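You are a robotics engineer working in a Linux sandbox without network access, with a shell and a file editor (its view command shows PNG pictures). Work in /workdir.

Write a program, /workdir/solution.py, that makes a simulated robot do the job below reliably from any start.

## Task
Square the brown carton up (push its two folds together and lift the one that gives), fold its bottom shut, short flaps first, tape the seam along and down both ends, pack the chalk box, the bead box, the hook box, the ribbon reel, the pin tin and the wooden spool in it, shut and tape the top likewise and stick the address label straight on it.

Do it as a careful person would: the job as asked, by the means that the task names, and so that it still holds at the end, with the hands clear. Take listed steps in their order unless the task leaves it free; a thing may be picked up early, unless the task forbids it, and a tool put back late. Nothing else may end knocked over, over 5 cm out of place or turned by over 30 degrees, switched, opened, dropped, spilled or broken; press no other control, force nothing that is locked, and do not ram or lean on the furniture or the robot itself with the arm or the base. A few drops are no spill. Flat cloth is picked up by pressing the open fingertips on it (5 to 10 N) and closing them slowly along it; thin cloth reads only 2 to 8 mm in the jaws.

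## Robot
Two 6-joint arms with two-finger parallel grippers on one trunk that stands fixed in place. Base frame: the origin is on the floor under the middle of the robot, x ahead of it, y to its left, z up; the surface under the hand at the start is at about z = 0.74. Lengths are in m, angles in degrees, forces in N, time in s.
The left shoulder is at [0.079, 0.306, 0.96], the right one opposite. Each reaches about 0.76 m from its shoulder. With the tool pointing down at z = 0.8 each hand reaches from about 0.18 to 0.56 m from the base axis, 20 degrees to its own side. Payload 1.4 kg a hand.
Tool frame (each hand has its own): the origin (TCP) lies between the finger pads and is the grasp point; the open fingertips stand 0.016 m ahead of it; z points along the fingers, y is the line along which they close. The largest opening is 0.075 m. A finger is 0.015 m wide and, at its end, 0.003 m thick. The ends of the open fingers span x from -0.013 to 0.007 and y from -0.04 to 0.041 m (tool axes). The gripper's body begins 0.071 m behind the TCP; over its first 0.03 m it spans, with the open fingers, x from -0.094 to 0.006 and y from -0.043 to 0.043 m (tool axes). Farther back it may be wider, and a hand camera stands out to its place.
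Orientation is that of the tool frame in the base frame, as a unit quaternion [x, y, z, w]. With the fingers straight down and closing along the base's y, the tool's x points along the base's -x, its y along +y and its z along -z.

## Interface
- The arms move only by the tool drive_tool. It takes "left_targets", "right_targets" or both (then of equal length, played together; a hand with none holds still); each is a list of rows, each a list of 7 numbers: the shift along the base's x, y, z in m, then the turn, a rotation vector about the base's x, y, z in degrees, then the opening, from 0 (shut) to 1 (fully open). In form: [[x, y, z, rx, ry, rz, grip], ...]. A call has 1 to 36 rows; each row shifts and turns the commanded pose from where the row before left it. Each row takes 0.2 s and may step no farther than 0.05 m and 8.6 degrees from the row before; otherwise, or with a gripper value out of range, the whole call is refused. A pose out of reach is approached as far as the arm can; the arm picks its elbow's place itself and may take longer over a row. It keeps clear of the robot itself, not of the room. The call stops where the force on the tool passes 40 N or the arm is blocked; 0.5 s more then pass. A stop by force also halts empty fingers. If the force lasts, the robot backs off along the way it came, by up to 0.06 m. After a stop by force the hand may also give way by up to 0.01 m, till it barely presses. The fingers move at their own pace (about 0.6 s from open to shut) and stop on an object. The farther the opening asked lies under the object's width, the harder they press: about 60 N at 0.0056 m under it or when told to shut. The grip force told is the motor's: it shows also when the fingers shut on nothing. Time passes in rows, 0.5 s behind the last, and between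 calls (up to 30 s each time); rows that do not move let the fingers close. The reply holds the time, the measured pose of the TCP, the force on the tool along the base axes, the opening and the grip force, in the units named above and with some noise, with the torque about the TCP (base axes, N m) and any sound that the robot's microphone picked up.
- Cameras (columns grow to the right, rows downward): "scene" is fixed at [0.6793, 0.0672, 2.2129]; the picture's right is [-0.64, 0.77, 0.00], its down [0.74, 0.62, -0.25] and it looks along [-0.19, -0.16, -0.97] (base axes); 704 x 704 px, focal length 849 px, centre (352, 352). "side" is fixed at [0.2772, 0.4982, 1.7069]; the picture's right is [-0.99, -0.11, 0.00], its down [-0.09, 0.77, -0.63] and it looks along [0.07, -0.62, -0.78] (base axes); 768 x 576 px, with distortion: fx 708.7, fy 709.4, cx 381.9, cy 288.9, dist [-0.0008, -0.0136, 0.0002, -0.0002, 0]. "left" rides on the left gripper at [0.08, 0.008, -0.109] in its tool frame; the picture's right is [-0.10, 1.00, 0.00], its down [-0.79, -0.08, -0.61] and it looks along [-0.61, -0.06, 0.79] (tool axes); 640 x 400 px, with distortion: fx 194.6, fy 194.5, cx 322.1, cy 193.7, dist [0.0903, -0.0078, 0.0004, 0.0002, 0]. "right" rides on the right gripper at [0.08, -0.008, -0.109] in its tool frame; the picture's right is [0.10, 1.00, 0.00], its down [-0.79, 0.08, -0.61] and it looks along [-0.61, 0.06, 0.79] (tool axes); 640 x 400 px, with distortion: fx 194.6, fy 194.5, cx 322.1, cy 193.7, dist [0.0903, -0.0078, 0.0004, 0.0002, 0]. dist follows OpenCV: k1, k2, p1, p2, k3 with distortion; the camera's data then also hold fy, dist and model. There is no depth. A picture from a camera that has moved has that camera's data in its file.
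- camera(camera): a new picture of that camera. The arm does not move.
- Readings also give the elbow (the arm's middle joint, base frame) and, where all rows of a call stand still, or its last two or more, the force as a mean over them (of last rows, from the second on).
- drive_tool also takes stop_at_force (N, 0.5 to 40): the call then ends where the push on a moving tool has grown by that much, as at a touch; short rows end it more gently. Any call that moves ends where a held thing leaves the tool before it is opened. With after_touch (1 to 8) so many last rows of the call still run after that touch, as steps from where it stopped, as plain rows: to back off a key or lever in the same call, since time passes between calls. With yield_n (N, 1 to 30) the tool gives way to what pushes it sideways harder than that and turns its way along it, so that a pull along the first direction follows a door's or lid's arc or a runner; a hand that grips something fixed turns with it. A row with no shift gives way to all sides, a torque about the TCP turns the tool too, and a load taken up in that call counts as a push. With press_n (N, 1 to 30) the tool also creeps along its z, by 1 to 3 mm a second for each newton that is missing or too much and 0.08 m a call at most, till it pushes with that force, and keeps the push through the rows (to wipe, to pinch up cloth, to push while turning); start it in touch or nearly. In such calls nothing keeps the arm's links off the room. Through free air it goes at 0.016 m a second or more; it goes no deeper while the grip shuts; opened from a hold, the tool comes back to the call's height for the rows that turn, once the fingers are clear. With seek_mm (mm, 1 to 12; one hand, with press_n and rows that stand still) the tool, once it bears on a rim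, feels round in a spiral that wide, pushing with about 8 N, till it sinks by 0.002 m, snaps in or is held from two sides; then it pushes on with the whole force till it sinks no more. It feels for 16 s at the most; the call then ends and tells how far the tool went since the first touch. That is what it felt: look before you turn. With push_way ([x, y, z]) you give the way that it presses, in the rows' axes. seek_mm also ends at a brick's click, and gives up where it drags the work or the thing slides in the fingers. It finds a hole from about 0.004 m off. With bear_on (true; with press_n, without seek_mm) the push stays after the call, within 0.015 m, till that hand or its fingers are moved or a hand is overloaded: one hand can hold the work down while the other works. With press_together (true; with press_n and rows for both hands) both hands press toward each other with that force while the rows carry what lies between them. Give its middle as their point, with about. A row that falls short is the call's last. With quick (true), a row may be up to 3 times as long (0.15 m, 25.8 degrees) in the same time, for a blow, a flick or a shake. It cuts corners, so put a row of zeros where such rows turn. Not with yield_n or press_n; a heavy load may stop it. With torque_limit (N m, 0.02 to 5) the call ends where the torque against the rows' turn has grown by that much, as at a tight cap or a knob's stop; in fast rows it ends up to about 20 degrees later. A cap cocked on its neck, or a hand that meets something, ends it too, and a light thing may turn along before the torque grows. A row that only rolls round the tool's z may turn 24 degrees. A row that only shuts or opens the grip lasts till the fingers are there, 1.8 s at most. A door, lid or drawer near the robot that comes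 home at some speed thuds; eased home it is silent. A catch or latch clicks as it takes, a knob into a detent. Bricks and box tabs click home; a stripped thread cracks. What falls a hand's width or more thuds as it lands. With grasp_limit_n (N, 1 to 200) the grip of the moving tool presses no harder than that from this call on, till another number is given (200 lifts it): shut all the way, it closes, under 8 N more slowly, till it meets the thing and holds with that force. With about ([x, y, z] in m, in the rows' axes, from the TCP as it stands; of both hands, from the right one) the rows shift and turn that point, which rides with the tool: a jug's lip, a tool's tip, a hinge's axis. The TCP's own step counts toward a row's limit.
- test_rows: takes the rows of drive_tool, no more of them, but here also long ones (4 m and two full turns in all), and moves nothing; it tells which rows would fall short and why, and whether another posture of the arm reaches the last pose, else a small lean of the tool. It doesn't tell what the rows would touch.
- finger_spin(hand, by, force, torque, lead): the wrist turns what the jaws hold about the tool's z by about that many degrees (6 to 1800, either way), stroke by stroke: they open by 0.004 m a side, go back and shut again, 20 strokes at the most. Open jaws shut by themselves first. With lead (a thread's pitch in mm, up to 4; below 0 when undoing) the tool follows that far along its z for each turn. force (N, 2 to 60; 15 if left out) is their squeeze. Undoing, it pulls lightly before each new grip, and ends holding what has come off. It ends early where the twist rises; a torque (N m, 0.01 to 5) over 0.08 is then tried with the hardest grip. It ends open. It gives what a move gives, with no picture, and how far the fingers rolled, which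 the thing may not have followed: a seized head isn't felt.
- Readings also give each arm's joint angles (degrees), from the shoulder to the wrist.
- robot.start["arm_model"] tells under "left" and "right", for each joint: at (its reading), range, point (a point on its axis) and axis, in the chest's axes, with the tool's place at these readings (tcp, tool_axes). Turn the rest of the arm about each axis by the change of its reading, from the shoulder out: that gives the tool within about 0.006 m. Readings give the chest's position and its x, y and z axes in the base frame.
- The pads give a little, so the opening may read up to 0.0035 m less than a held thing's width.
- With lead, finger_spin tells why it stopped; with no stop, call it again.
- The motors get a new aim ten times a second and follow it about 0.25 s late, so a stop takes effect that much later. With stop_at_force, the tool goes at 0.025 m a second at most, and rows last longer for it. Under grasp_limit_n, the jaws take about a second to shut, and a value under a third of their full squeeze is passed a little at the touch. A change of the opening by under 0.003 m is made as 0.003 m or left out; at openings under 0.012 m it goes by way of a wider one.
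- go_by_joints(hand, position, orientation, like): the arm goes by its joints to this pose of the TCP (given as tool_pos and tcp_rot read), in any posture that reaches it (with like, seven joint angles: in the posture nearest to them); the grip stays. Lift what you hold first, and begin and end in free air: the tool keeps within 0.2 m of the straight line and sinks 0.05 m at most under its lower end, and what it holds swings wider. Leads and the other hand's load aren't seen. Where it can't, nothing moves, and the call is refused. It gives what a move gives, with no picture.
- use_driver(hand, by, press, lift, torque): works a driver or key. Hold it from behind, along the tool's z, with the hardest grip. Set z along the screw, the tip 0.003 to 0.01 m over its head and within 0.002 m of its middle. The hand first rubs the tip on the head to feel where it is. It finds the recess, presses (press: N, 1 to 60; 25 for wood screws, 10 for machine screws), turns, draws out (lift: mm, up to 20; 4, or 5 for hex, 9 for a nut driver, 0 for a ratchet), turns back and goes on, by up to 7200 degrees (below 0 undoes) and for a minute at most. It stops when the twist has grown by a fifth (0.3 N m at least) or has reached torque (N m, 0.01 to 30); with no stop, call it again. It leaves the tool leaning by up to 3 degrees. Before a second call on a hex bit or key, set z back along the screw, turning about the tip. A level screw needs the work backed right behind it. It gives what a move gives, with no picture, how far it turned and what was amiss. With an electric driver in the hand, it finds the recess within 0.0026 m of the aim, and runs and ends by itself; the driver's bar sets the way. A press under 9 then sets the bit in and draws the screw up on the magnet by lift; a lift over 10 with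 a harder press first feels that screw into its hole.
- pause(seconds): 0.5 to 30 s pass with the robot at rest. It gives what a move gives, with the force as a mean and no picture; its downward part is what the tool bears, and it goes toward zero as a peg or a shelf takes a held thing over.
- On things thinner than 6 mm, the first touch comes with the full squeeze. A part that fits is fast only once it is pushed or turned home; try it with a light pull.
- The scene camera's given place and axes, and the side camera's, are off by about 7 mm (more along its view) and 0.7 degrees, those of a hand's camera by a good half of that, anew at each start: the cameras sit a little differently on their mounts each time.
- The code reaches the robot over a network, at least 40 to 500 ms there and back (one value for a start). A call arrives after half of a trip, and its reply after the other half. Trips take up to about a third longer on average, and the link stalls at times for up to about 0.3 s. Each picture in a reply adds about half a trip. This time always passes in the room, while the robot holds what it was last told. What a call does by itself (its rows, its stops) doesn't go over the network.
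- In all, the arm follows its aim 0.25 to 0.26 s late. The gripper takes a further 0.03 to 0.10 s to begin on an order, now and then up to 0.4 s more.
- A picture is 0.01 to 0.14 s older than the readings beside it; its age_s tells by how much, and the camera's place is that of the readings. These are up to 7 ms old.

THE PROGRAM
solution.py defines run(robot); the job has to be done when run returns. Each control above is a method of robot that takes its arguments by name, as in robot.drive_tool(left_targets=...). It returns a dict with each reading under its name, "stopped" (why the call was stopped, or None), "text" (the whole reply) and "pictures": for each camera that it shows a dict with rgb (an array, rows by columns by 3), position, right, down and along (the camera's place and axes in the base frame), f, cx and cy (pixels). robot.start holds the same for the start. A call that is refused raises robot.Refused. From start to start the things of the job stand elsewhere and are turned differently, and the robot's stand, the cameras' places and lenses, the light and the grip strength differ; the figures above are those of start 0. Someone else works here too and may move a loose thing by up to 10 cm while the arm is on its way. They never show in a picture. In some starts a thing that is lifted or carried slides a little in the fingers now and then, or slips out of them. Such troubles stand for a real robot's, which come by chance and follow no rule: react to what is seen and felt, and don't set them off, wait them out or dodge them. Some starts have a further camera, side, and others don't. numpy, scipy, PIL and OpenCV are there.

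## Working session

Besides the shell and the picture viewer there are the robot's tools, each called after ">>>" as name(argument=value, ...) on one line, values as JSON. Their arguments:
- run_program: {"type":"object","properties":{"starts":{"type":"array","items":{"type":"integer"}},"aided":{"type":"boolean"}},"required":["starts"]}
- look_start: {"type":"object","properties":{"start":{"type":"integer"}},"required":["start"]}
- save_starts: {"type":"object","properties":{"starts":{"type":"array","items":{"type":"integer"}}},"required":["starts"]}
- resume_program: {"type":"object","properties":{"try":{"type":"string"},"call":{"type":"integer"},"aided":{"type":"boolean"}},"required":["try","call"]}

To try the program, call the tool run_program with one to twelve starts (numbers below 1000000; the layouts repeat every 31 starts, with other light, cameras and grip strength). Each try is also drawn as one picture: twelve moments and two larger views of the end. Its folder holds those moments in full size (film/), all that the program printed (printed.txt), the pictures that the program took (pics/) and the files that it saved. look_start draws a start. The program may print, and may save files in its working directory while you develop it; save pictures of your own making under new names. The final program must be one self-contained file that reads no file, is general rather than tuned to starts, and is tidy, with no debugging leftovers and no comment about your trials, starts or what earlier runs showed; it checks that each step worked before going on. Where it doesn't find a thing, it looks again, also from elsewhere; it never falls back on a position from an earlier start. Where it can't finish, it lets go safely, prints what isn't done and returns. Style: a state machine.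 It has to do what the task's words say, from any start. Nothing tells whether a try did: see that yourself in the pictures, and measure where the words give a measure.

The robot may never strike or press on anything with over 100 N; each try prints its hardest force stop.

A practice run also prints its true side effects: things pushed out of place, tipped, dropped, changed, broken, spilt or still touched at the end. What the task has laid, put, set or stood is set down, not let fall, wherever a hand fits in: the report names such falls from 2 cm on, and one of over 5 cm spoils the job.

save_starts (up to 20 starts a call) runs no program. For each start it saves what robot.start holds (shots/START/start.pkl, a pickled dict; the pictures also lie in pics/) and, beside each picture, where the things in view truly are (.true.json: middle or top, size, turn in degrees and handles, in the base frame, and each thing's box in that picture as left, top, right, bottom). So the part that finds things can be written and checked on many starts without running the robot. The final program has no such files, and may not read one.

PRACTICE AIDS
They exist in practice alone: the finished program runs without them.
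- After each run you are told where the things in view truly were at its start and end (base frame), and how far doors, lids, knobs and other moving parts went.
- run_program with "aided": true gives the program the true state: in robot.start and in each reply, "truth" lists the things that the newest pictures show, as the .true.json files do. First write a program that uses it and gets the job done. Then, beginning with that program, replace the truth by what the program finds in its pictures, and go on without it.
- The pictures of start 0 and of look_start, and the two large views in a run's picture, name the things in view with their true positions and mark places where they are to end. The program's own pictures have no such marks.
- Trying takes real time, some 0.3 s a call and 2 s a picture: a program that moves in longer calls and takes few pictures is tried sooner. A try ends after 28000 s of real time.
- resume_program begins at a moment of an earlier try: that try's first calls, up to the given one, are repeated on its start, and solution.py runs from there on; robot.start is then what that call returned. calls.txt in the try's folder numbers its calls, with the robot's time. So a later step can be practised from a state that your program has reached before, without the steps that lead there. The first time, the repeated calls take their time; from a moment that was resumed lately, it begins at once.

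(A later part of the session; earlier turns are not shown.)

```bash
cd /workdir; cat src/kin.py src/body.py src/carton.py
```

```text
import copy
import itertools
import math
import numpy as np
import cv2
from scipy.spatial.transform import Rotation as Rot

TABLE = 0.74
UP = np.array([0.0, 0.0, 1.0])
HANDS = ('left', 'right')
SIDE = {'left': 1.0, 'right': -1.0}
Q_LOW = np.array([-148.0, -88.0, 2.0, -88.0, -88.0, -118.0])
Q_HIGH = np.array([148.0, 118.0, 175.0, 88.0, 88.0, 118.0])
UPPER, FORE, WRIST, HAND, CRANK = 0.264, (0.245, 0.06), 0.074, 0.1663, 0.044
TOOL_IN_WRIST = np.array([[0.0, 0.0, 1.0], [0.0, 1.0, 0.0], [-1.0, 0.0, 0.0]])


class Trouble(Exception):
    """A step did not go as it should."""


def other(hand):
    return HANDS[1 - HANDS.index(hand)]


def vec(*a):
    return np.array(a, float)


def unit(v):
    v = np.asarray(v, float)
    return v / np.linalg.norm(v)


def cross(a, b):
    return np.array([a[1] * b[2] - a[2] * b[1], a[2] * b[0] - a[0] * b[2], a[0] * b[1] - a[1] * b[0]])


def cos_sin(a):
    return math.cos(math.radians(a)), math.sin(math.radians(a))


def heading(az, dip=0.0):
    """The direction with the given azimuth that points down by dip."""
    (c, s), (level, down) = cos_sin(az), cos_sin(dip)
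    return np.array([c * level, s * level, -down])


def azimuth(v):
    return math.degrees(math.atan2(v[1], v[0]))


def rx(a):
    c, s = cos_sin(a)
    return np.array([[1, 0, 0], [0, c, -s], [0, s, c]])


def ry(a):
    c, s = cos_sin(a)
    return np.array([[c, 0, s], [0, 1, 0], [-s, 0, c]])


def rz(a):
    c, s = cos_sin(a)
    return np.array([[c, -s, 0], [s, c, 0], [0, 0, 1]])


def spin(w):
    """The rotation for a rotation vector in degrees."""
    return cv2.Rodrigues(np.radians(np.asarray(w, float)))[0]


def turn(axis, angle):
    return spin(unit(axis) * angle)


def rotvec(R):
    w = vec(R[2, 1] - R[1, 2], R[0, 2] - R[2, 0], R[1, 0] - R[0, 1]) / 2
    s, c = math.sqrt(w @ w), (np.trace(R) - 1) / 2
    if c < -0.9:
        return np.degrees(Rot.from_matrix(R).as_rotvec())
    return w * math.degrees(math.atan2(s, c)) / max(s, 1e-12)


def wrap(a, period=360.0):
    return (a + period / 2) % period - period / 2


def frame(p=(0, 0, 0), R=None):
    T = np.eye(4)
    T[:3, 3] = p
    if R is not None:
        T[:3, :3] = R
    return T


def inv(T):
    return frame(-T[:3, :3].T @ T[:3, 3], T[:3, :3].T)


def apply(T, P):
    return np.asarray(P, float) @ T[:3, :3].T + T[:3, 3]


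def shifted(T, d):
    return frame(T[:3, 3] + d, T[:3, :3])


def backed(T, distance):
    return shifted(T, -distance * T[:3, 2])


def about(p, R):
    """The motion that turns by R about the point p."""
    return frame(p - R @ p, R)


def axes(z, y):
    """Tool orientation with its z along z and its y as near to y as may be."""
    z = unit(z)
    y = unit(np.asarray(y, float) - z * np.dot(y, z))
    return np.column_stack([cross(y, z), y, z])


def pointing(az, dip, roll=0.0):
    """Tool orientation that points along a heading; with no roll the fingers close level and the camera is below."""
    return rz(az) @ ry(90 + dip) @ rz(roll)


def blend(A, B, s):
    return frame(A[:3, 3] + s * (B[:3, 3] - A[:3, 3]), spin(s * rotvec(B[:3, :3] @ A[:3, :3].T)) @ A[:3, :3])


def gap(A, B):
    return np.linalg.norm(B[:3, 3] - A[:3, 3]), np.linalg.norm(rotvec(B[:3, :3] @ A[:3, :3].T))


def arm_base(hand):
    return vec(0.06, 0.3 * SIDE[hand], 0.96)


def joints_of(hand, angles):
    """The six joint angles, with the same senses for both arms, from a reading."""
    s = -SIDE[hand]
    a = angles
    return vec(s * a[0], a[1], a[3], a[4], -s * (a[5] - 90), s * a[6])


def chain(hand, q):
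    """Frames of shoulder, elbow, wrist pitch, wrist yaw and tool."""
    shoulder = frame(arm_base(hand), rz(q[0])) @ frame((0.02, 0, 0), ry(q[1]))
    elbow = shoulder @ frame((0, 0, UPPER), ry(q[2] - 90))
    pitch = elbow @ frame((FORE[0], 0, FORE[1]), ry(q[3]))
    yaw = pitch @ frame((WRIST, 0, 0), rz(q[4]))
    tool = yaw @ frame(R=rx(q[5])) @ frame((HAND, 0, -CRANK), TOOL_IN_WRIST)
    return shoulder, elbow, pitch, yaw, tool


def fk(hand, q):
    return chain(hand, q)[-1]


def ik(hand, T):
    """Joint angles for a tool pose (elbow up), or None beyond the arm's length."""
    R = T[:3, :3]
    w = T[:3, 3] - HAND * R[:, 2] - CRANK * R[:, 0] - arm_base(hand)
    q1 = math.degrees(math.atan2(w[1], w[0]))
    M = rz(-q1) @ R @ TOOL_IN_WRIST.T
    q5 = math.degrees(math.asin(max(-1.0, min(1.0, M[1, 0]))))
    pitch = math.atan2(-M[2, 0], M[0, 0])
    if pitch < -math.pi / 2:
        pitch += 2 * math.pi
    N = rz(-q5) @ ry(-math.degrees(pitch)) @ M
    q6 = math.degrees(math.atan2(N[2, 1], N[1, 1]))
    r = math.hypot(w[0], w[1]) - 0.02 - WRIST * math.cos(pitch)
    z = w[2] + WRIST * math.sin(pitch)
    fore = math.hypot(*FORE)
    c = (r * r + z * z - UPPER ** 2 - fore ** 2) / (2 * UPPER * fore)
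    if abs(c) > 1:
        return None
    bend = math.acos(c)
    q2 = math.degrees(math.atan2(r, z) - math.atan2(fore * math.sin(bend), UPPER + fore * c))
    q3 = math.degrees(bend + math.atan2(FORE[1], FORE[0]))
    return vec(q1, q2, q3, math.degrees(pitch) - q2 - q3 + 90, q5, q6)


def reach(hand, T):
    q = ik(hand, T)
    if q is None:
        raise Trouble('a pose is out of the reach of the %s arm' % hand)
    return q


def spare(q):
    """Degrees that the joints have to spare; negative where a pose is out of reach."""
    if q is None:
        return -90.0
    return float(min((q - Q_LOW).min(), (Q_HIGH - q).min(), q[2] - 26.0))


def joint_axes(hand, q):
    """A point on the axis of each joint, and the axes."""
    shoulder, elbow, pitch, yaw, _ = chain(hand, q)
    points = [arm_base(hand)] + [T[:3, 3] for T in (shoulder, elbow, pitch, yaw, yaw)]
    return np.array(points), np.array([UP, shoulder[:3, 1], elbow[:3, 1], pitch[:3, 1], yaw[:3, 2], yaw[:3, 0]])


GIVE_READ = 1 / vec(4.5, 4.5, 4.5, 0.28, 0.28, 0.21)
GIVE_UNREAD = vec(0.05, 0.05, 0.08, 0.5, 1.35, 0.3)


def loaded(hand, T, pushes, give=GIVE_READ + GIVE_UNREAD):
    """The command under which the soft joints hold the tool at T while it pushes with (force, point) pairs."""
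    q = reach(hand, T)
    points, ways = joint_axes(hand, q)
    return fk(hand, q + give * sum((np.cross(p - points, f) * ways).sum(axis=1) for f, p in pushes))


def TRACE(*a):
    print('   ', *[np.round(x, 4) if isinstance(x, (float, np.ndarray)) else x for x in a])
from kin import *


# ---------------------------------------------------------------- room and clearances

class Block:
    """A box in the room, given by the frame of its middle and its half sizes. Fingers may touch it if it is work."""

    def __init__(self, T, half, work=False):
        self.T, self.half, self.work = T, np.asarray(half, float), work
        self.rows = np.column_stack([T[:3, :3].T, -T[:3, 3] @ T[:3, :3], self.half])


def distances(P, blocks):
    """How far each point is from the nearest block; negative inside of one."""
    if not blocks:
        return np.ones(len(P))
    rows = np.array([b.rows for b in blocks])
    d = np.abs(rows[:, :, :3] @ P.T + rows[:, :, 3:4]) - rows[:, :, 4:]
    return (np.sqrt((np.maximum(d, 0) ** 2).sum(axis=1)) + np.minimum(d.max(axis=1), 0)).min(axis=0)


def standing(p, yaw, size):
    """A box of the given size that stands on the table at p."""
    return Block(frame((p[0], p[1], TABLE + size[2] / 2), rz(yaw)), np.asarray(size) / 2)


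PLATFORM = Block(frame((-0.1, 0, 0.8)), (0.255, 0.47, 0.115))
FINGER = np.array([[0.0, 0.0015, 0.012, 0.004], [-0.002, 0.002, 0.0, 0.005], [-0.004, 0.003, -0.016, 0.007],
                   [-0.004, 0.006, -0.036, 0.009], [-0.026, 0.005, -0.04, 0.009], [-0.007, 0.011, -0.06, 0.013],
                   [-0.034, 0.011, -0.06, 0.013], [-0.062, 0.008, -0.066, 0.011], [-0.087, 0.004, -0.073, 0.01]])
PALM = np.array([[x, y, -0.089, 0.021] for x in (-0.013, -0.044, -0.075) for y in (-0.025, 0.025)]
                + [[-0.044, 0, -0.118, 0.032], [-0.044, 0, -0.15, 0.033], [0.0, 0, -0.108, 0.01],
                   [0.03, 0, -0.113, 0.01], [0.055, 0, -0.118, 0.01], [0.089, 0, -0.126, 0.028]])
FINGERS = np.array([row * (1, s, 1, 1) for row in FINGER for s in (1, -1)])
TIP, TOUCHING, OPEN = vec(0, 0, 0.016), 12, 0.075


def tipped(p, R):
    """The tool pose that has the fingertips at p."""
    return frame(p - R @ TIP, R)


def hand_balls(opening):
    """Balls (x, y, z, radius) that fill the hand; the first TOUCHING of them are the fingers."""
    return np.vstack([FINGERS + np.sign(FINGERS) * (0, opening / 2, 0, 0), PALM])


def arm_balls(hand, q, shape):
    """Balls of the hand's shape and of the arm's links in the base frame."""
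    shoulder, elbow, pitch, yaw, tool = chain(hand, q)
    s, e, p = shoulder[:3, 3], elbow[:3, 3], pitch[:3, 3]
    bend = apply(elbow, (0.04, 0, FORE[1]))
    links = [(*yaw[:3, 3], 0.036), (*apply(yaw, (0, 0, 0.058)), 0.038), (*p, 0.043)]
    links += [(*(p + (bend - p) * t), r) for t, r in ((0.25, 0.042), (0.5, 0.044), (0.75, 0.058), (1.0, 0.07))]
    links += [(*e, 0.052)] + [(*(s + (e - s) * t), 0.04) for t in (0.75, 0.5, 0.25)] + [(*s, 0.058)]
    return np.vstack([np.column_stack([apply(tool, shape[:, :3]), shape[:, 3]]), links])


def room_gap(balls, blocks):
    """The least distance between the balls and the table or any of the blocks."""
    P, r = balls[:, :3], balls[:, 3]
    return (np.minimum(P[:, 2] - TABLE, distances(P, blocks)) - r).min()


def self_gap(balls):
    """The least distance between an arm's outer part and the platform or its own upper arm."""
    outer, upper = balls[:-9], balls[-3:]
    return min((distances(outer[:, :3], [PLATFORM]) - outer[:, 3]).min(), arms_gap(outer, upper))


def arms_gap(a, b):
    d = np.linalg.norm(a[:, None, :3] - b[None, :, :3], axis=2)
    return (d - a[:, None, 3] - b[None, :, 3]).min()


def comfort(poses, opening=0.0, blocks=(), load=np.zeros((0, 4))):
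    """How well poses of one or both hands can be taken: the least of the spare joint angles (degrees) and the gaps (mm).

    The fingers may touch the table and the work. The load is the right hand's."""
    joints = {hand: ik(hand, T) for hand, T in poses.items()}
    least = min(spare(q) for q in joints.values())
    if least < 0:
        return least - 30
    shape = hand_balls(opening)
    arms = [arm_balls(hand, q, shape if hand == 'left' else np.vstack([shape, load])) for hand, q in joints.items()]
    gaps = [min(self_gap(balls) - 0.008, room_gap(balls[TOUCHING:], blocks)) for balls in arms]
    fingers = np.vstack([balls[:TOUCHING] for balls in arms])
    gaps.append(2 * (distances(fingers[:, :3], [b for b in blocks if not b.work]) - fingers[:, 3]).min())
    if len(arms) == 2:
        gaps.append(arms_gap(*arms) - 0.018)
    return min(least, 1000 * min(gaps))


def best(options, margins, enough=15.0):
    """The option whose least margin is largest, with that margin; or the first one whose margins are all enough."""
    top = (-math.inf, None)
    for option in options:
        least = math.inf
        for margin in margins(option):
            least = min(least, margin)
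            if least <= top[0]:
                break
        else:
            top = (least, option)
            if least >= enough:
                break
    return top


def variants(*choices):
    """All combinations of the choices, those made of early ones first."""
    ranks = sorted(itertools.product(*[range(len(c)) for c in choices]), key=sum)
    return [tuple(c[i] for c, i in zip(choices, rank)) for rank in ranks]
from body import *


# ---------------------------------------------------------------- the carton's shape

LENGTH, WIDTH, BOARD, FLAP, SLOT = 0.22, 0.15, 0.0035, 0.075, 0.003
END = LENGTH / 2 + BOARD
SIDES = 'LRNF'
SHUT = dict.fromkeys(SIDES, 90.0)
RIM = {'L': 0.0475, 'R': 0.0475, 'N': 0.051, 'F': 0.051}
SPAN = {'L': WIDTH / 2, 'R': WIDTH / 2, 'N': LENGTH / 2, 'F': LENGTH / 2}
SHELL = np.array([(x, y, z) for x in np.linspace(-1, 1, 9) for y in np.linspace(-1, 1, 7) for z in (0, 0.15, 0.4, 1)
                  if max(abs(x), abs(y)) == 1])


class Carton:
    """Pose and shape of the carton.

    Its frame sits in the middle of the near long wall: x runs along that wall to the right, y across
    to the far wall and z toward the end that is worked on. The sides are Left, Right, Near and Far.
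    A flap's angle is 0 in line with its wall and 90 when shut. Sealed: the other end is shut."""

    def __init__(self, T, skew, flaps=None, sealed=False):
        self.T, self.skew, self.sealed = T, skew, sealed
        self.flaps = dict.fromkeys(SIDES, 0.0) | (flaps or {})
        self.e, self.f, self.w = T[:3, :3].T
        self.g = T[:3, :3] @ heading(skew)
        self.middle = T[:3, 3] + WIDTH / 2 * self.g
        self.yaw = azimuth(self.e)
        self.top = self.middle + (RIM['N'] + BOARD) * self.w

    def but(self, T=None, skew=None, **flaps):
        return Carton(self.T if T is None else T, self.skew if skew is None else skew, self.flaps | flaps, self.sealed)

    def nudged(self, d):
        """The carton after a shift (3), a turn about its middle (3) and changes of skew (1) and flaps (4)."""
        T = shifted(about(self.middle, spin(d[3:6])) @ self.T, d[:3])
        return self.but(T, self.skew + d[6], **{k: self.flaps[k] + x for k, x in zip(SIDES, d[7:])})

    def hinge(self, k):
        """The middle of a flap's crease, the inward normal of its wall and the crease's direction."""
        if k in 'LR':
            s = 1 if k == 'R' else -1
            return self.middle + s * LENGTH / 2 * self.e + RIM[k] * self.w, s * cross(self.w, self.g), self.g
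        s = 1 if k == 'F' else -1
        return self.middle + s * WIDTH / 2 * self.g + RIM[k] * self.w, -s * self.f, self.e

    def blocks(self, without=''):
        """The boards: for each side its flap at the working end, its wall and its other flap."""
        out = []
        for k in SIDES:
            p, n, t = self.hinge(k)
            for i, (root, way, angle, size) in enumerate([
                    (p, self.w, self.flaps[k], FLAP), (p, -self.w, 0, 2 * RIM[k]),
                    (p - 2 * RIM[k] * self.w, -self.w, 90 * self.sealed, FLAP)]):
                c, s = cos_sin(angle)
                along, outward = c * way + s * n, s * way - c * n
                T = frame(root + size / 2 * along + BOARD / 2 * outward, np.column_stack([t, along, outward]))
                if i or k not in without:
                    out.append(Block(T, (SPAN[k] - (SLOT if i != 1 else 0), size / 2, BOARD / 2), True))
        return out

    def points(self):
        """Points all round the walls and the straight flaps."""
        along, across, up = SHELL.T
        low, high = (RIM['N'] + (BOARD if shut else FLAP) for shut in (self.sealed, min(self.flaps.values()) > 80))
        return (self.middle + np.outer(along * (LENGTH / 2 + BOARD), self.e) + np.outer(across * (WIDTH / 2 + BOARD), self.g)
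                + np.outer(up * (low + high) - low, self.w))

    def solid(self):
        """One block round the squared carton without the flaps of its working end."""
        open_end = 0 if self.sealed else FLAP / 2
        half = vec(LENGTH / 2, WIDTH / 2, RIM['N'] + open_end) + BOARD
        return Block(frame(self.middle - open_end * self.w, self.T[:3, :3]), half, True)
```

```bash
cd /workdir; cat src/plan.py
```

```text
from room import *


# ---------------------------------------------------------------- poses for the work on the carton

def lying_flat(middle, yaw):
    e = heading(yaw)
    return Carton(frame(vec(*middle[:2], TABLE + BOARD) - WIDTH / 2 * e, np.column_stack([e, UP, cross(e, UP)])), 2)


def upright(middle, yaw, sealed, **flaps):
    z = TABLE + RIM['N'] + (BOARD if sealed else FLAP)
    return Carton(frame(vec(*middle[:2], z) - WIDTH / 2 * heading(yaw + 90), rz(yaw)), 90, flaps, sealed)


def near_foot(C):
    return vec(*(C.T[:3, 3] - BOARD * C.f)[:2], TABLE)


def tilted(C, angle):
    """A standing carton, tipped toward the robot over its near lower edge."""
    return C.but(about(near_foot(C), turn(C.e, angle)) @ C.T)


def rolled_up(C):
    """The standing carton that would become this lying one if it were tipped over."""
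    standing_here = upright(C.middle, C.yaw, C.sealed).but(skew=C.skew)
    return standing_here.but(shifted(standing_here.T, (C.T - tilted(standing_here, 90).T)[:3, 3] * (1, 1, 0)))


def free_room(C, room, blocks):
    """How many millimetres the carton stays clear of the blocks and of the table's front edge."""
    P = C.points()
    return 1000 * min(distances(P, blocks).min() - 0.008, room.inland(P) - 0.005)


def pin_pose(C, R, along):
    return tipped(C.T[:3, 3] + along * C.e + (RIM['L'] + FLAP) * C.w, R)


def fold_pose(C, R, depth, angle):
    return tipped(C.T[:3, 3] + LENGTH / 2 * C.e + depth * C.w + WIDTH * C.but(skew=angle).g, R)


def plan_squaring(C, blocks):
    """How the left hand pins the lower layer and how the right one lifts the right fold."""
    pins = [(axes(-UP - ahead * C.w + aside * C.e, -C.w), along)
            for ahead, aside, along in variants((0.72, 0.58, 0.45), (0.3, 0.6, 0.9), (0.02, -0.01, -0.04))]
    lifters = [(pointing(C.yaw + 180 + az, dip, roll), depth)
               for az, dip, roll, depth in variants((-10, -35, 15), (63, 55, 72), (90, -90), (0.035, -0.02))]
    margin, lifter = best(lifters, lambda o: (comfort({'right': fold_pose(C, *o, a)}, 0, blocks) for a in (2, 90, 135)))
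    if margin < 0:
        return margin, None
    shapes = {a: blocks + C.but(skew=a).blocks() for a in (135, 2, 90, 60)}

    def margins(option):
        for a in shapes:
            yield comfort({'left': pin_pose(C, *option), 'right': fold_pose(C, *lifter, a)}, 0, shapes[a])

    margin, pin = best(pins, margins, 12)
    return margin, (pin, lifter)


def folds(C, depth, out=0.011):
    """Points beside the flat carton's two folds, one for each hand."""
    left = C.T[:3, 3] - (LENGTH / 2 + out) * C.e + depth * C.w
    return {'left': left, 'right': left + (LENGTH + WIDTH + 2 * out) * C.e}


ROLLS = (-90, -45, 0, 45, 90)
BITING = [(45, 30, -30), (45, 30, 0), (0, 10, -90), (15, 10, -90), (30, 25, 0), (55, 30, -15), (45, 40, -15), (30, 50, -15),
          (0, 50, 0), (0, 50, -45), (0, 50, -90)]


def clamping(points, hand, option):
    """One of two hands whose shut fingertips hold the carton between them at a pair of points."""
    swing, dip, roll = option
    return tipped(points[hand], pointing(azimuth(points[other(hand)] - points[hand]) + SIDE[hand] * swing, dip, SIDE[hand] * roll))


def plan_clamp(stations, options, enough=15.0):
    """For each hand, how it points while the carton is taken through stations: pairs of points and the blocks there."""
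    plans = {}
    for hand in HANDS:
        def margins(option):
            for points, blocks in stations:
                yield comfort({h: clamping(points, h, o) for h, o in (plans | {hand: option}).items()}, 0, blocks)

        margin, plans[hand] = best(options, margins, enough)
    return margin, plans


def plan_slide(C, goal, blocks):
    def plan(depth):
        return plan_clamp([(folds(c, depth), blocks) for c in (C, goal)], variants((10, 30, -10, 45), (55, 65, 45, 75, 35), ROLLS))

    margin, depth = best((0, 0.04, -0.04, 0.08, -0.08), lambda d: [plan(d)[0]], 10)
    return margin, (plan(depth)[1], depth)


def squaring_margins(C, room, blocks):
    yield 1000 * min(distances(C.but(skew=a).points(), blocks).min() for a in (135, 2)) + 3
    yield 1000 * room.inland(pin_pose(C, np.eye(3), 0)[:3, 3]) - 30
    yield plan_squaring(C, blocks)[0]


def squaring_place(C, room, blocks):
    """The nearest place where the flat carton can be squared up."""
    middle = C.T[:3, 3] + WIDTH / 2 * C.e
    yaws = sorted([C.yaw, -110, -102, -94, -86], key=lambda yaw: abs(yaw - C.yaw))
    margin, spot = best(places(*middle[:2], yaws), lambda spot: squaring_margins(lying_flat(*spot), room, blocks), 10)
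    return margin, lying_flat(*spot)


def on_far_flap(C, dip, roll, above=0.0):
    """The hand with its jaws round the edge of the far flap, or with their middle that much above it."""
    R = pointing(C.yaw + 90, dip, roll)
    edge = C.hinge('F')[0] + FLAP * turn(C.e, C.flaps['F']) @ C.w + BOARD / 2 * C.f
    return frame(edge + 0.011 * R[:, 2] + above * cross(C.e, R[:, 2]), R)


def raising(lying, end, dip, roll, height):
    """Carton and hand on the way from lying to standing. The upper flap first rests on the lower jaw and is then held."""
    start, steps = rolled_up(lying), []
    for share, tilt, lift, above in ((0, 90, 0, 0.008), (0, 78, 0, 0.015), (0, 62, 0, 0.008), (0.15, 50, 0.7 * height, 0),
                                     (0.6, 38, height, 0), (1, 26, height, 0), (1, 14, 0.002, 0), (1, 7, 0, 0)):
        C = tilted(start.but(blend(start.T, end.T, share)), tilt)
        C = C.but(shifted(C.T, lift * UP), F=lying.flaps['F'])
        steps.append((C, on_far_flap(C, float(np.clip(94 - tilt, dip, 82)), roll, above)))
    return steps


def plan_raising(lying, end, blocks):
    def margins(option):
        steps = raising(lying, end, *option)
        yield comfort({'right': backed(steps[0][1], 0.035)}, 0.04, blocks) + 4
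        for C, T in steps[::-1]:
            yield comfort({'right': T}, 0, blocks)
        for C, T in steps[3:-1]:
            yield 1000 * distances(C.points(), blocks).min()

    return best(variants((30, 37, 44), (-90, 90), (0.02, 0.06)), margins, 8)


SWING_HEIGHT, PIVOT, HANDLE = 0.09, (-0.058, -0.032), (0.0, 0.03)


def ends(C, place, out=0.0, lift=0.0):
    """The points of the two end walls at a place across the carton and up from its middle."""
    return {h: C.middle + place[0] * C.g + (place[1] + lift) * UP - SIDE[h] * (END + out) * C.e for h in HANDS}


def plan_carry(C, goal, blocks):
    stations = [(ends(c, HANDLE, out), blocks + [c.solid()]) for c in (C, goal) for out in (0, 0.02)]
    return plan_clamp(stations, variants((10, 35, 55, 70, 85), (55, 45, 65, 75), ROLLS))


def swung(C, angle):
    return C.but(shifted(about(ends(C, PIVOT)['left'], turn(C.e, -angle)) @ C.T, SWING_HEIGHT * UP))


def turned_over(C):
    """The lying carton that a standing one swings into. Its open end is now the one that is worked on."""
    T = swung(C, 90).T @ frame(WIDTH * heading(C.skew), rx(180))
    return Carton(shifted(T, (TABLE + BOARD - T[2, 3]) * UP - 0.05 * C.f), 180 - C.skew, sealed=True)


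def plan_swing(C, blocks, tried=()):
    around = blocks + [Block(frame(C.middle, rz(C.yaw)), (END, 0.17, 0.2), True)]
    stations = [(ends(C, PIVOT, *place), around) for place in ((0, 0), (0, SWING_HEIGHT), (0.02, 0))]
    return plan_clamp(stations, [option for option in BITING if option not in tried], 8)


def bent(C, k, T, angle):
    """Where a hand that holds a flap comes to be when the flap is bent inward by an angle."""
    p, n, _ = C.hinge(k)
    return about(p, turn(cross(UP, n), angle)) @ T


BEND, PRESS, DEPTH = {'L': 48, 'R': 48, 'N': 88, 'F': 88}, 128, 0.034


def flap_hold(C, k, hand, lean, along, s):
    """The hand on an upright flap: from above near its middle, from the side near its end."""
    p, n, t = C.hinge(k)
    if along < 0.09:
        return frame(p + 0.063 * UP - BOARD / 2 * n + along * t, axes(turn(n, lean) @ -UP, s * n))
    return frame(p + 0.06 * UP - BOARD / 2 * n - along * SIDE[hand] * t, axes(heading(azimuth(SIDE[hand] * t), lean), s * n))


def plan_bend(C, k, angle, blocks, goal=None):
    """A hand and its hold on a flap, with which it can draw the carton to the goal and bend the flap."""
    goal = goal or C
    here, there = (blocks + c.blocks(without=k) for c in (C, goal))
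    if k in 'LR' or angle < 0:
        holds = variants(HANDS[::-1], (0, 15, -15, 30, -30, 45, -45), (0, -0.025, 0.025), (1, -1))
    else:
        holds = [(hand, *hold) for hand in HANDS for hold in variants((20, 10, 30, 0, 40), [0.098], (1, -1))]

    def margins(hold):
        first, last, left = (bent(c, k, flap_hold(c, k, *hold), a) for c, a in ((C, C.flaps[k]), (goal, angle), (goal, 0.55 * angle)))
        for pose, around in ((last, there), (backed(first, 0.045), here), (first, here), (backed(left, 0.04), there)):
            yield comfort({hold[0]: pose}, 0.03, around)

    return best(holds, margins)


def pressing(C, hand, option, angle):
    """The pose with the fingertips on a short flap at an angle, the point that they touch and the way that they push."""
    swing, dip, roll = option
    p, n, _ = C.hinge('L' if hand == 'left' else 'R')
    c, s = cos_sin(angle)
    point, push = p + 0.06 * (c * UP + s * n), c * n - s * UP
    R = pointing(azimuth(n) + SIDE[hand] * swing, dip - 10 * ramp(-angle, -PRESS, -85), SIDE[hand] * roll)
    return tipped(point - (BOARD + 0.003) * push, R), point, push


def plan_press(C, blocks):
    """For each hand, how it points while it presses its short flap down."""
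    shapes = {a: blocks + C.but(L=a, R=a).blocks() for a in (PRESS, 30, 90)}
    options = variants((0, 15, 30, -15, 45), (55, 62, 70), (0, 20, -20, 40, -40))
    plans = {}
    for hand in HANDS:
        def margins(option):
            for a in shapes:
                yield comfort({h: pressing(C, h, o, a)[0] for h, o in (plans | {hand: option}).items()}, 0, shapes[a])

        margin, plans[hand] = best(options, margins)
    return margin, plans


def astride(C, k, option, opening, depth):
    """The hand with one jaw on the outside of an end wall and its fingertips at a depth under the crease."""
    _, dip, along, roll = option
    p, n, t = C.hinge(k)
    return tipped(p + (opening / 2 - BOARD) * n + along * t - depth * UP, pointing(azimuth(t), dip, roll))


def plan_squeeze(C, k, blocks):
    around = blocks + C.but(L=90, R=90).blocks(without=k)

    def margins(option):
        for opening, depth in ((0.06, -0.05), (0.056, DEPTH), (0.014, DEPTH)):
            yield comfort({option[0]: astride(C, k, option, opening, depth)}, opening, around)

    return best(variants(HANDS[::-1], (84, 78, 90, 96), (-0.03, -0.045, -0.015), [0]), margins, 6)


# ---------------------------------------------------------------- poses for the work with the tape gun

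ROLLER, ROLLER_RADIUS, GUN_MIDDLE, GUN_WEIGHT = vec(0.232, -0.035, 0), 0.014, vec(0.112, 0.01, 0), 3.7
GUN_BALLS = np.array([[u, v, 0, r] for u, v, r in [
    (-0.04, 0, 0.022), (-0.015, 0, 0.022), (0.01, 0, 0.022), (0.06, 0.005, 0.028), (0.1, 0.025, 0.035),
    (0.127, 0.05, 0.035), (0.127, 0, 0.035), (0.152, 0.025, 0.035), (0.19, -0.015, 0.03), (0.228, -0.03, 0.03)]])
PLAIN_HOLD = frame((0.05, 0, 0), pointing(0, 70))
WORK_HOLD = frame((0.04, 0, 0), pointing(0, 65, 180))


def gun_load(hold):
    return np.column_stack([apply(inv(hold), GUN_BALLS[:, :3]), GUN_BALLS[:, 3]])


def lying_gun(place, yaw):
    return frame((*place[:2], TABLE + 0.029), rz(yaw))


def over_gun(G, hold):
    """The pose above a lying gun from which the hand's camera sees all of it."""
    return backed(G @ frame((0.1 * max(hold[0, 0], 0), 0, 0)) @ hold, 0.1)


def gun_margins(G, hold, blocks):
    for T in (G @ hold, backed(G @ hold, 0.07), over_gun(G, hold)):
        yield comfort({'right': T}, 0.05, blocks)


def gun_rest(home, room, blocks):
    """Where the gun can lie near its home so that it can be taken with either hold."""
    def margins(spot):
        G = lying_gun(*spot)
        P = apply(G, GUN_BALLS[:, :3])
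        yield 1000 * min((distances(P, blocks) - GUN_BALLS[:, 3]).min() - 0.01, room.inland(P) - 0.01)
        for hold in (WORK_HOLD, PLAIN_HOLD):
            yield from gun_margins(G, hold, blocks)

    margin, spot = best(places(home.place[0] - 0.02, home.place[1] + 0.02, (30, 38, 46, 54, 62, 70)), margins, 10)
    return margin, lying_gun(*spot)


def working_gun(C, along, up, slope):
    """The gun with its roller over the seam and its handle rising toward the left at a slope."""
    c, s = cos_sin(slope)
    u, v = c * C.e - s * UP, s * C.e + c * UP
    return frame(C.top + along * C.e + up * UP, np.column_stack([u, v, cross(u, v)])) @ frame(-ROLLER)


PALM_SIDE = vec(-0.044, 0.043, -0.075)


def paddle_pose(C, option):
    swing, dip = option
    return frame(C.top - 0.05 * C.e, pointing(C.yaw + swing, dip, -90)) @ frame(-PALM_SIDE)


def steady_pose(C, option):
    swing, dip, roll = option
    return tipped(C.top - 0.075 * C.e + 0.058 * C.f, pointing(C.yaw + swing, dip, roll))


def plan_holder(C, blocks, pose, options, gun_places):
    """How the left hand holds the carton down while the gun works at some places."""
    guns = [working_gun(C, *place) @ WORK_HOLD for place in gun_places]
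    load, around = gun_load(WORK_HOLD)[:-2], blocks + [C.solid()]

    def margins(option):
        T = shifted(pose(C, option), 0.02 * UP)
        yield comfort({'left': T}, 0, around)
        for gun in guns:
            yield comfort({'left': T, 'right': gun}, 0, blocks, load)

    return best(options, margins)


def plan_paddle(C, blocks):
    return plan_holder(C, blocks, paddle_pose, variants((0, -8, 8), (10, 14)), [(0.16, -0.06, 88), (0.06, 0.014, 88)])


def plan_steady(C, blocks):
    return plan_holder(C, blocks, steady_pose, variants((-48, -38, -58), (18, 26), (-30, -50, -10)),
                       [(-0.13, -0.055, 38), (-0.15, -0.055, 55), (-0.11, 0.014, 45), (-0.04, 0.014, 60)])


# ---------------------------------------------------------------- poses for packing

FLOOR = TABLE + 0.008
ALONG = {'chalk box': 0.05, 'pin tin': 0.044, 'bead box': 0.0, 'wooden spool': 0.0, 'hook box': -0.051, 'ribbon reel': -0.047}
FAR_ROW, NEAR_ROW = 0.035, -0.02


def crosswise(name):
    """How the jaws are turned against an item that is packed."""
    return 90 * (ALONG[name] == 0)


def girth(name, yaw):
    """How wide an item is between jaws that are turned by a yaw from its own."""
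    return ITEMS[name][int(abs(wrap(yaw, 180)) < 45)]


def gape(name, yaw):
    """How far the jaws open to take an item that they are turned against by a yaw."""
    c, s = cos_sin(abs(wrap(yaw, 90)) if STENCILS[name].period else 0)
    return (girth(name, yaw) + 0.018 * s) / c + 0.018


def on_item(name, place, yaw, lean, offset=0.0, tilt=0.0, floor=TABLE):
    """The hand on an item. It leans away from its camera's side, and its grip is off the middle the same way."""
    R = rz(yaw) @ rx(tilt) @ pointing(0, 90 + lean)
    lowest = min((R @ (x, y, TIP[2]))[2] for x in (-0.008, 0.008) for y in (-0.032, 0.032))
    return frame(vec(*place[:2], floor + max(0.004 - lowest, ITEMS[name][2] - 0.014)) + offset * heading(yaw), R)


def in_slot(C, name, row, flip, lean, offset, tilt):
    """The hand that sets an item on its near edge in its place in the carton."""
    place = vec(*C.middle[:2], FLOOR) + ALONG[name] * C.e + row * C.g
    edge = place - girth(name, crosswise(name)) / 2 * C.f
    return about(edge, turn(C.e, tilt)) @ on_item(name, place, C.yaw + flip, lean, offset, 0, FLOOR)


def plan_slot(C, name, row):
    walls, opening, boxy = C.blocks(), girth(name, crosswise(name)) + 0.008, STENCILS[name].period and ALONG[name]

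    def margins(option):
        T = in_slot(C, name, *option)
        yield comfort({'right': T}, opening, walls) + 5
        yield comfort({'right': shifted(T, 0.19 * UP)}, opening, walls)

    flips = [180 * (ALONG[name] > 0)] if ALONG[name] else [0, 180]
    return best(variants([row], flips, range(0, 34, 2), (0, 0.005, 0.01) if boxy else [0], range(0, 30, 3)), margins)


def grip_margins(hand, T, opening, blocks):
    return (comfort({hand: pose}, opening, blocks) for pose in (T, over_item(T)))


def over_item(T):
    return shifted(backed(T, 0.03), 0.05 * UP)


def plan_grip(hand, name, place, yaw, quarter, slant, blocks):
    """The best yaw for a hand with a given slant on an item on the table; quarter is that of the jaws on a box."""
    if STENCILS[name].period:
        yaws = yaw + quarter + vec(0, 180)
    else:
        yaws = azimuth(place - arm_base(hand)) + vec(*sorted(range(-105, 106, 15), key=abs))
    return best(yaws, lambda turned: grip_margins(hand, on_item(name, place, turned, *slant), gape(name, quarter), blocks))


def plan_take(name, seen, blocks):
    """The plainest way for either hand to take an item: the hand, its yaw against the item's and its slant."""
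    def margins(option):
        hand, yaw, slant = option
        opening, cost = gape(name, yaw), 0.15 * abs(slant[2]) + 300 * (gape(name, yaw) - gape(name, 0))
        yield 3000 * (OPEN + 0.006 - opening)
        for margin in grip_margins(hand, on_item(name, seen.place, seen.yaw + yaw, *slant), opening, blocks):
            yield min(margin, 12 + 0.1 * margin - cost)

    most = min(28, 750 * ITEMS[name][2])
    options = variants(HANDS, (0, 180, 90, -90), (0, 15, -15, 28, -28, 45), (0, -15, 15, -30, 30, -42, -50), (0, 0.5, -0.5, 1, -1))
    options = [(hand, quarter + askew, (lean, 0, share * most)) for hand, quarter, askew, lean, share in options]
    for step in (7, 5, 3, 2):
        hand, yaw, (lean, _, tilt) = best(options, margins, 12)[1]
        options = [(hand, yaw + a, (lean + b, 0, np.clip(tilt + c, -most, most))) for a, b, c in variants(*[(0, step, -step)] * 3)]
    return best(options, margins, 12)


def plan_put(name, take, wanted, room, blocks):
    """Where the hand that has taken an item puts it, if possible so that it lies as wanted, and the hand's pose there."""
    hand, yaw, (lean, _, tilt) = take
    quarter, slant = yaw - wrap(yaw, 90), (lean, 0, tilt / 2)

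    def margins(spot):
        yield 1000 * (min(distances(spot.place[None], blocks)[0], room.inland(spot.place)) - STENCILS[name].radius - 0.002)
        yield max(wanted(spot)[0] - 4, 2)
        yield plan_grip(hand, name, spot.place, spot.yaw, quarter, slant, blocks)[0]

    spots = places(0.36, 0.04, range(0, STENCILS[name].period or 1, 20))
    margin, spot = best((Sighting(1.0, vec(*p, TABLE + 0.01), turned) for p, turned in spots), margins, 12)
    turned = plan_grip(hand, name, spot.place, spot.yaw, quarter, slant, blocks)[1]
    return margin, (spot, on_item(name, spot.place, turned, *slant))


def plan_packing(C, name, row, blocks):
    """How an item goes into the carton, and a function that plans the right hand's grip on it where it is seen."""
    option = plan_slot(C, name, row)[1]
    return option, lambda seen: plan_grip('right', name, seen.place, seen.yaw, crosswise(name), option[2:4], blocks)


def packing_margins(C, blocks):
    for k in 'LR':
        yield plan_squeeze(C, k, blocks)[0] + 5
    yield plan_slot(C, 'pin tin', NEAR_ROW)[0] + 6
    yield from short_flap_margins(C, blocks)


# ---------------------------------------------------------------- poses for the label; its x runs away from the held end

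def on_feeder(seen):
    return frame(seen.place, rz(seen.yaw + 90))


def label_place(C):
    return frame(C.top - 0.026 * C.f, rz(C.yaw))


def label_hold(swing, dip, side):
    return frame(vec(-0.048, 0, 0.006) - 0.006 * heading(swing), axes(heading(swing, dip), side * UP))


def over_label(T):
    return shifted(backed(T, 0.04), 0.07 * UP)


def plan_label(seen, C, blocks):
    around = blocks + [C.solid()]

    def margins(option):
        take, lay = (L @ label_hold(*option) for L in (on_feeder(seen), label_place(C)))
        for T in (take, backed(take, 0.035), over_label(take), shifted(take, 0.12 * UP), shifted(lay, 0.04 * UP - 0.07 * C.e)):
            yield comfort({'left': T}, 0.035, around)
        yield comfort({'left': shifted(lay, 0.005 * UP)}, 0, around) + 5

    return best(variants((0, -12, 12, -24, 24, -36, 36), (17, 24, 30), (1, -1)), margins, 8)


def dab(L, R, spot, up=0.0, force=0.0):
    point = apply(L, (*spot, up))
    return loaded('right', tipped(point, R), [(-force * UP, point)])


def plan_dab(C, left, blocks):
    """How the right hand points while it presses the label on, with the left one at a pose or away."""
    def margins(R):
        for x in (0.06, -0.05 if left is None else 0.02):
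            poses = {'right': tipped(apply(label_place(C), (x, 0, 0)), R)} | ({} if left is None else {'left': left})
            yield comfort(poses, 0, blocks + [C.solid()])

    return best((pointing(C.yaw + swing, dip) for swing, dip in variants((95, 110, 80), (75, 65, 55))), margins)


# ---------------------------------------------------------------- places for the carton

def places(x, y, yaws):
    """Places round a preferred one, the nearest first."""
    steps = np.arange(-7, 8) * 0.02
    grid = sorted(itertools.product(steps, steps, range(len(yaws))), key=lambda p: math.hypot(p[0], p[1], 0.025 * p[2]))
    return [((x + dx, y + dy), yaws[i]) for dx, dy, i in grid]


def best_place(spots, sealed, margins, room, blocks, enough=11.0):
    def all_margins(spot):
        C = upright(*spot, sealed)
        yield free_room(C, room, blocks)
        yield from margins(C, blocks)

    margin, spot = best(spots, all_margins, enough)
    return margin, upright(*spot, sealed)


def short_flap_margins(C, blocks):
    for hand in HANDS:
        yield max(spare(ik(hand, pressing(C, hand, (swing, 55, 0), PRESS)[0])) for swing in (0, 30))
    yield plan_press(C, blocks)[0]
    for k in 'LR':
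        yield plan_squeeze(C, k, blocks)[0] + 5
        yield plan_bend(C, k, BEND[k], blocks)[0]


def swinging_margins(C, blocks, start, end):
    C = C.but(**SHUT)
    yield 1000 * min(distances(c.points(), blocks).min() for c in (swung(C, 30), swung(C, 60), turned_over(C))) - 10
    yield plan_raising(turned_over(C), end, blocks)[0] + 4
    yield plan_swing(C, blocks)[0]
    yield plan_carry(start, C, blocks)[0] + 6


def sealing_margins(C, blocks):
    for place in ((0.16, -0.06, 88), (-0.13, -0.055, 38)):
        yield comfort({'right': working_gun(C, *place) @ WORK_HOLD}, 0.02, blocks, gun_load(WORK_HOLD)[:-1])
    yield comfort({'left': paddle_pose(C, (0, 10))}, 0, blocks)
    for k in 'FN':
        yield plan_bend(C.but(L=85, R=85, N=40 * (k == 'F')), k, BEND[k], blocks)[0] + 2
    yield plan_paddle(C, blocks)[0]
    yield plan_steady(C, blocks)[0]


FOLDING_SPOTS = places(0.42, -0.17, (-78, -86, -70))
SEALING_SPOTS = places(0.475, -0.22, (-52, -57, -47, -62, -42))
SWINGING_SPOTS = places(0.5, -0.2, (-76, -84, -68))
PACKING_SPOTS = places(0.44, -0.22, (-72, -78, -66))
WORK_ZONE = standing((0.56, -0.25), 12, (0.52, 0.4, 0.05))
```

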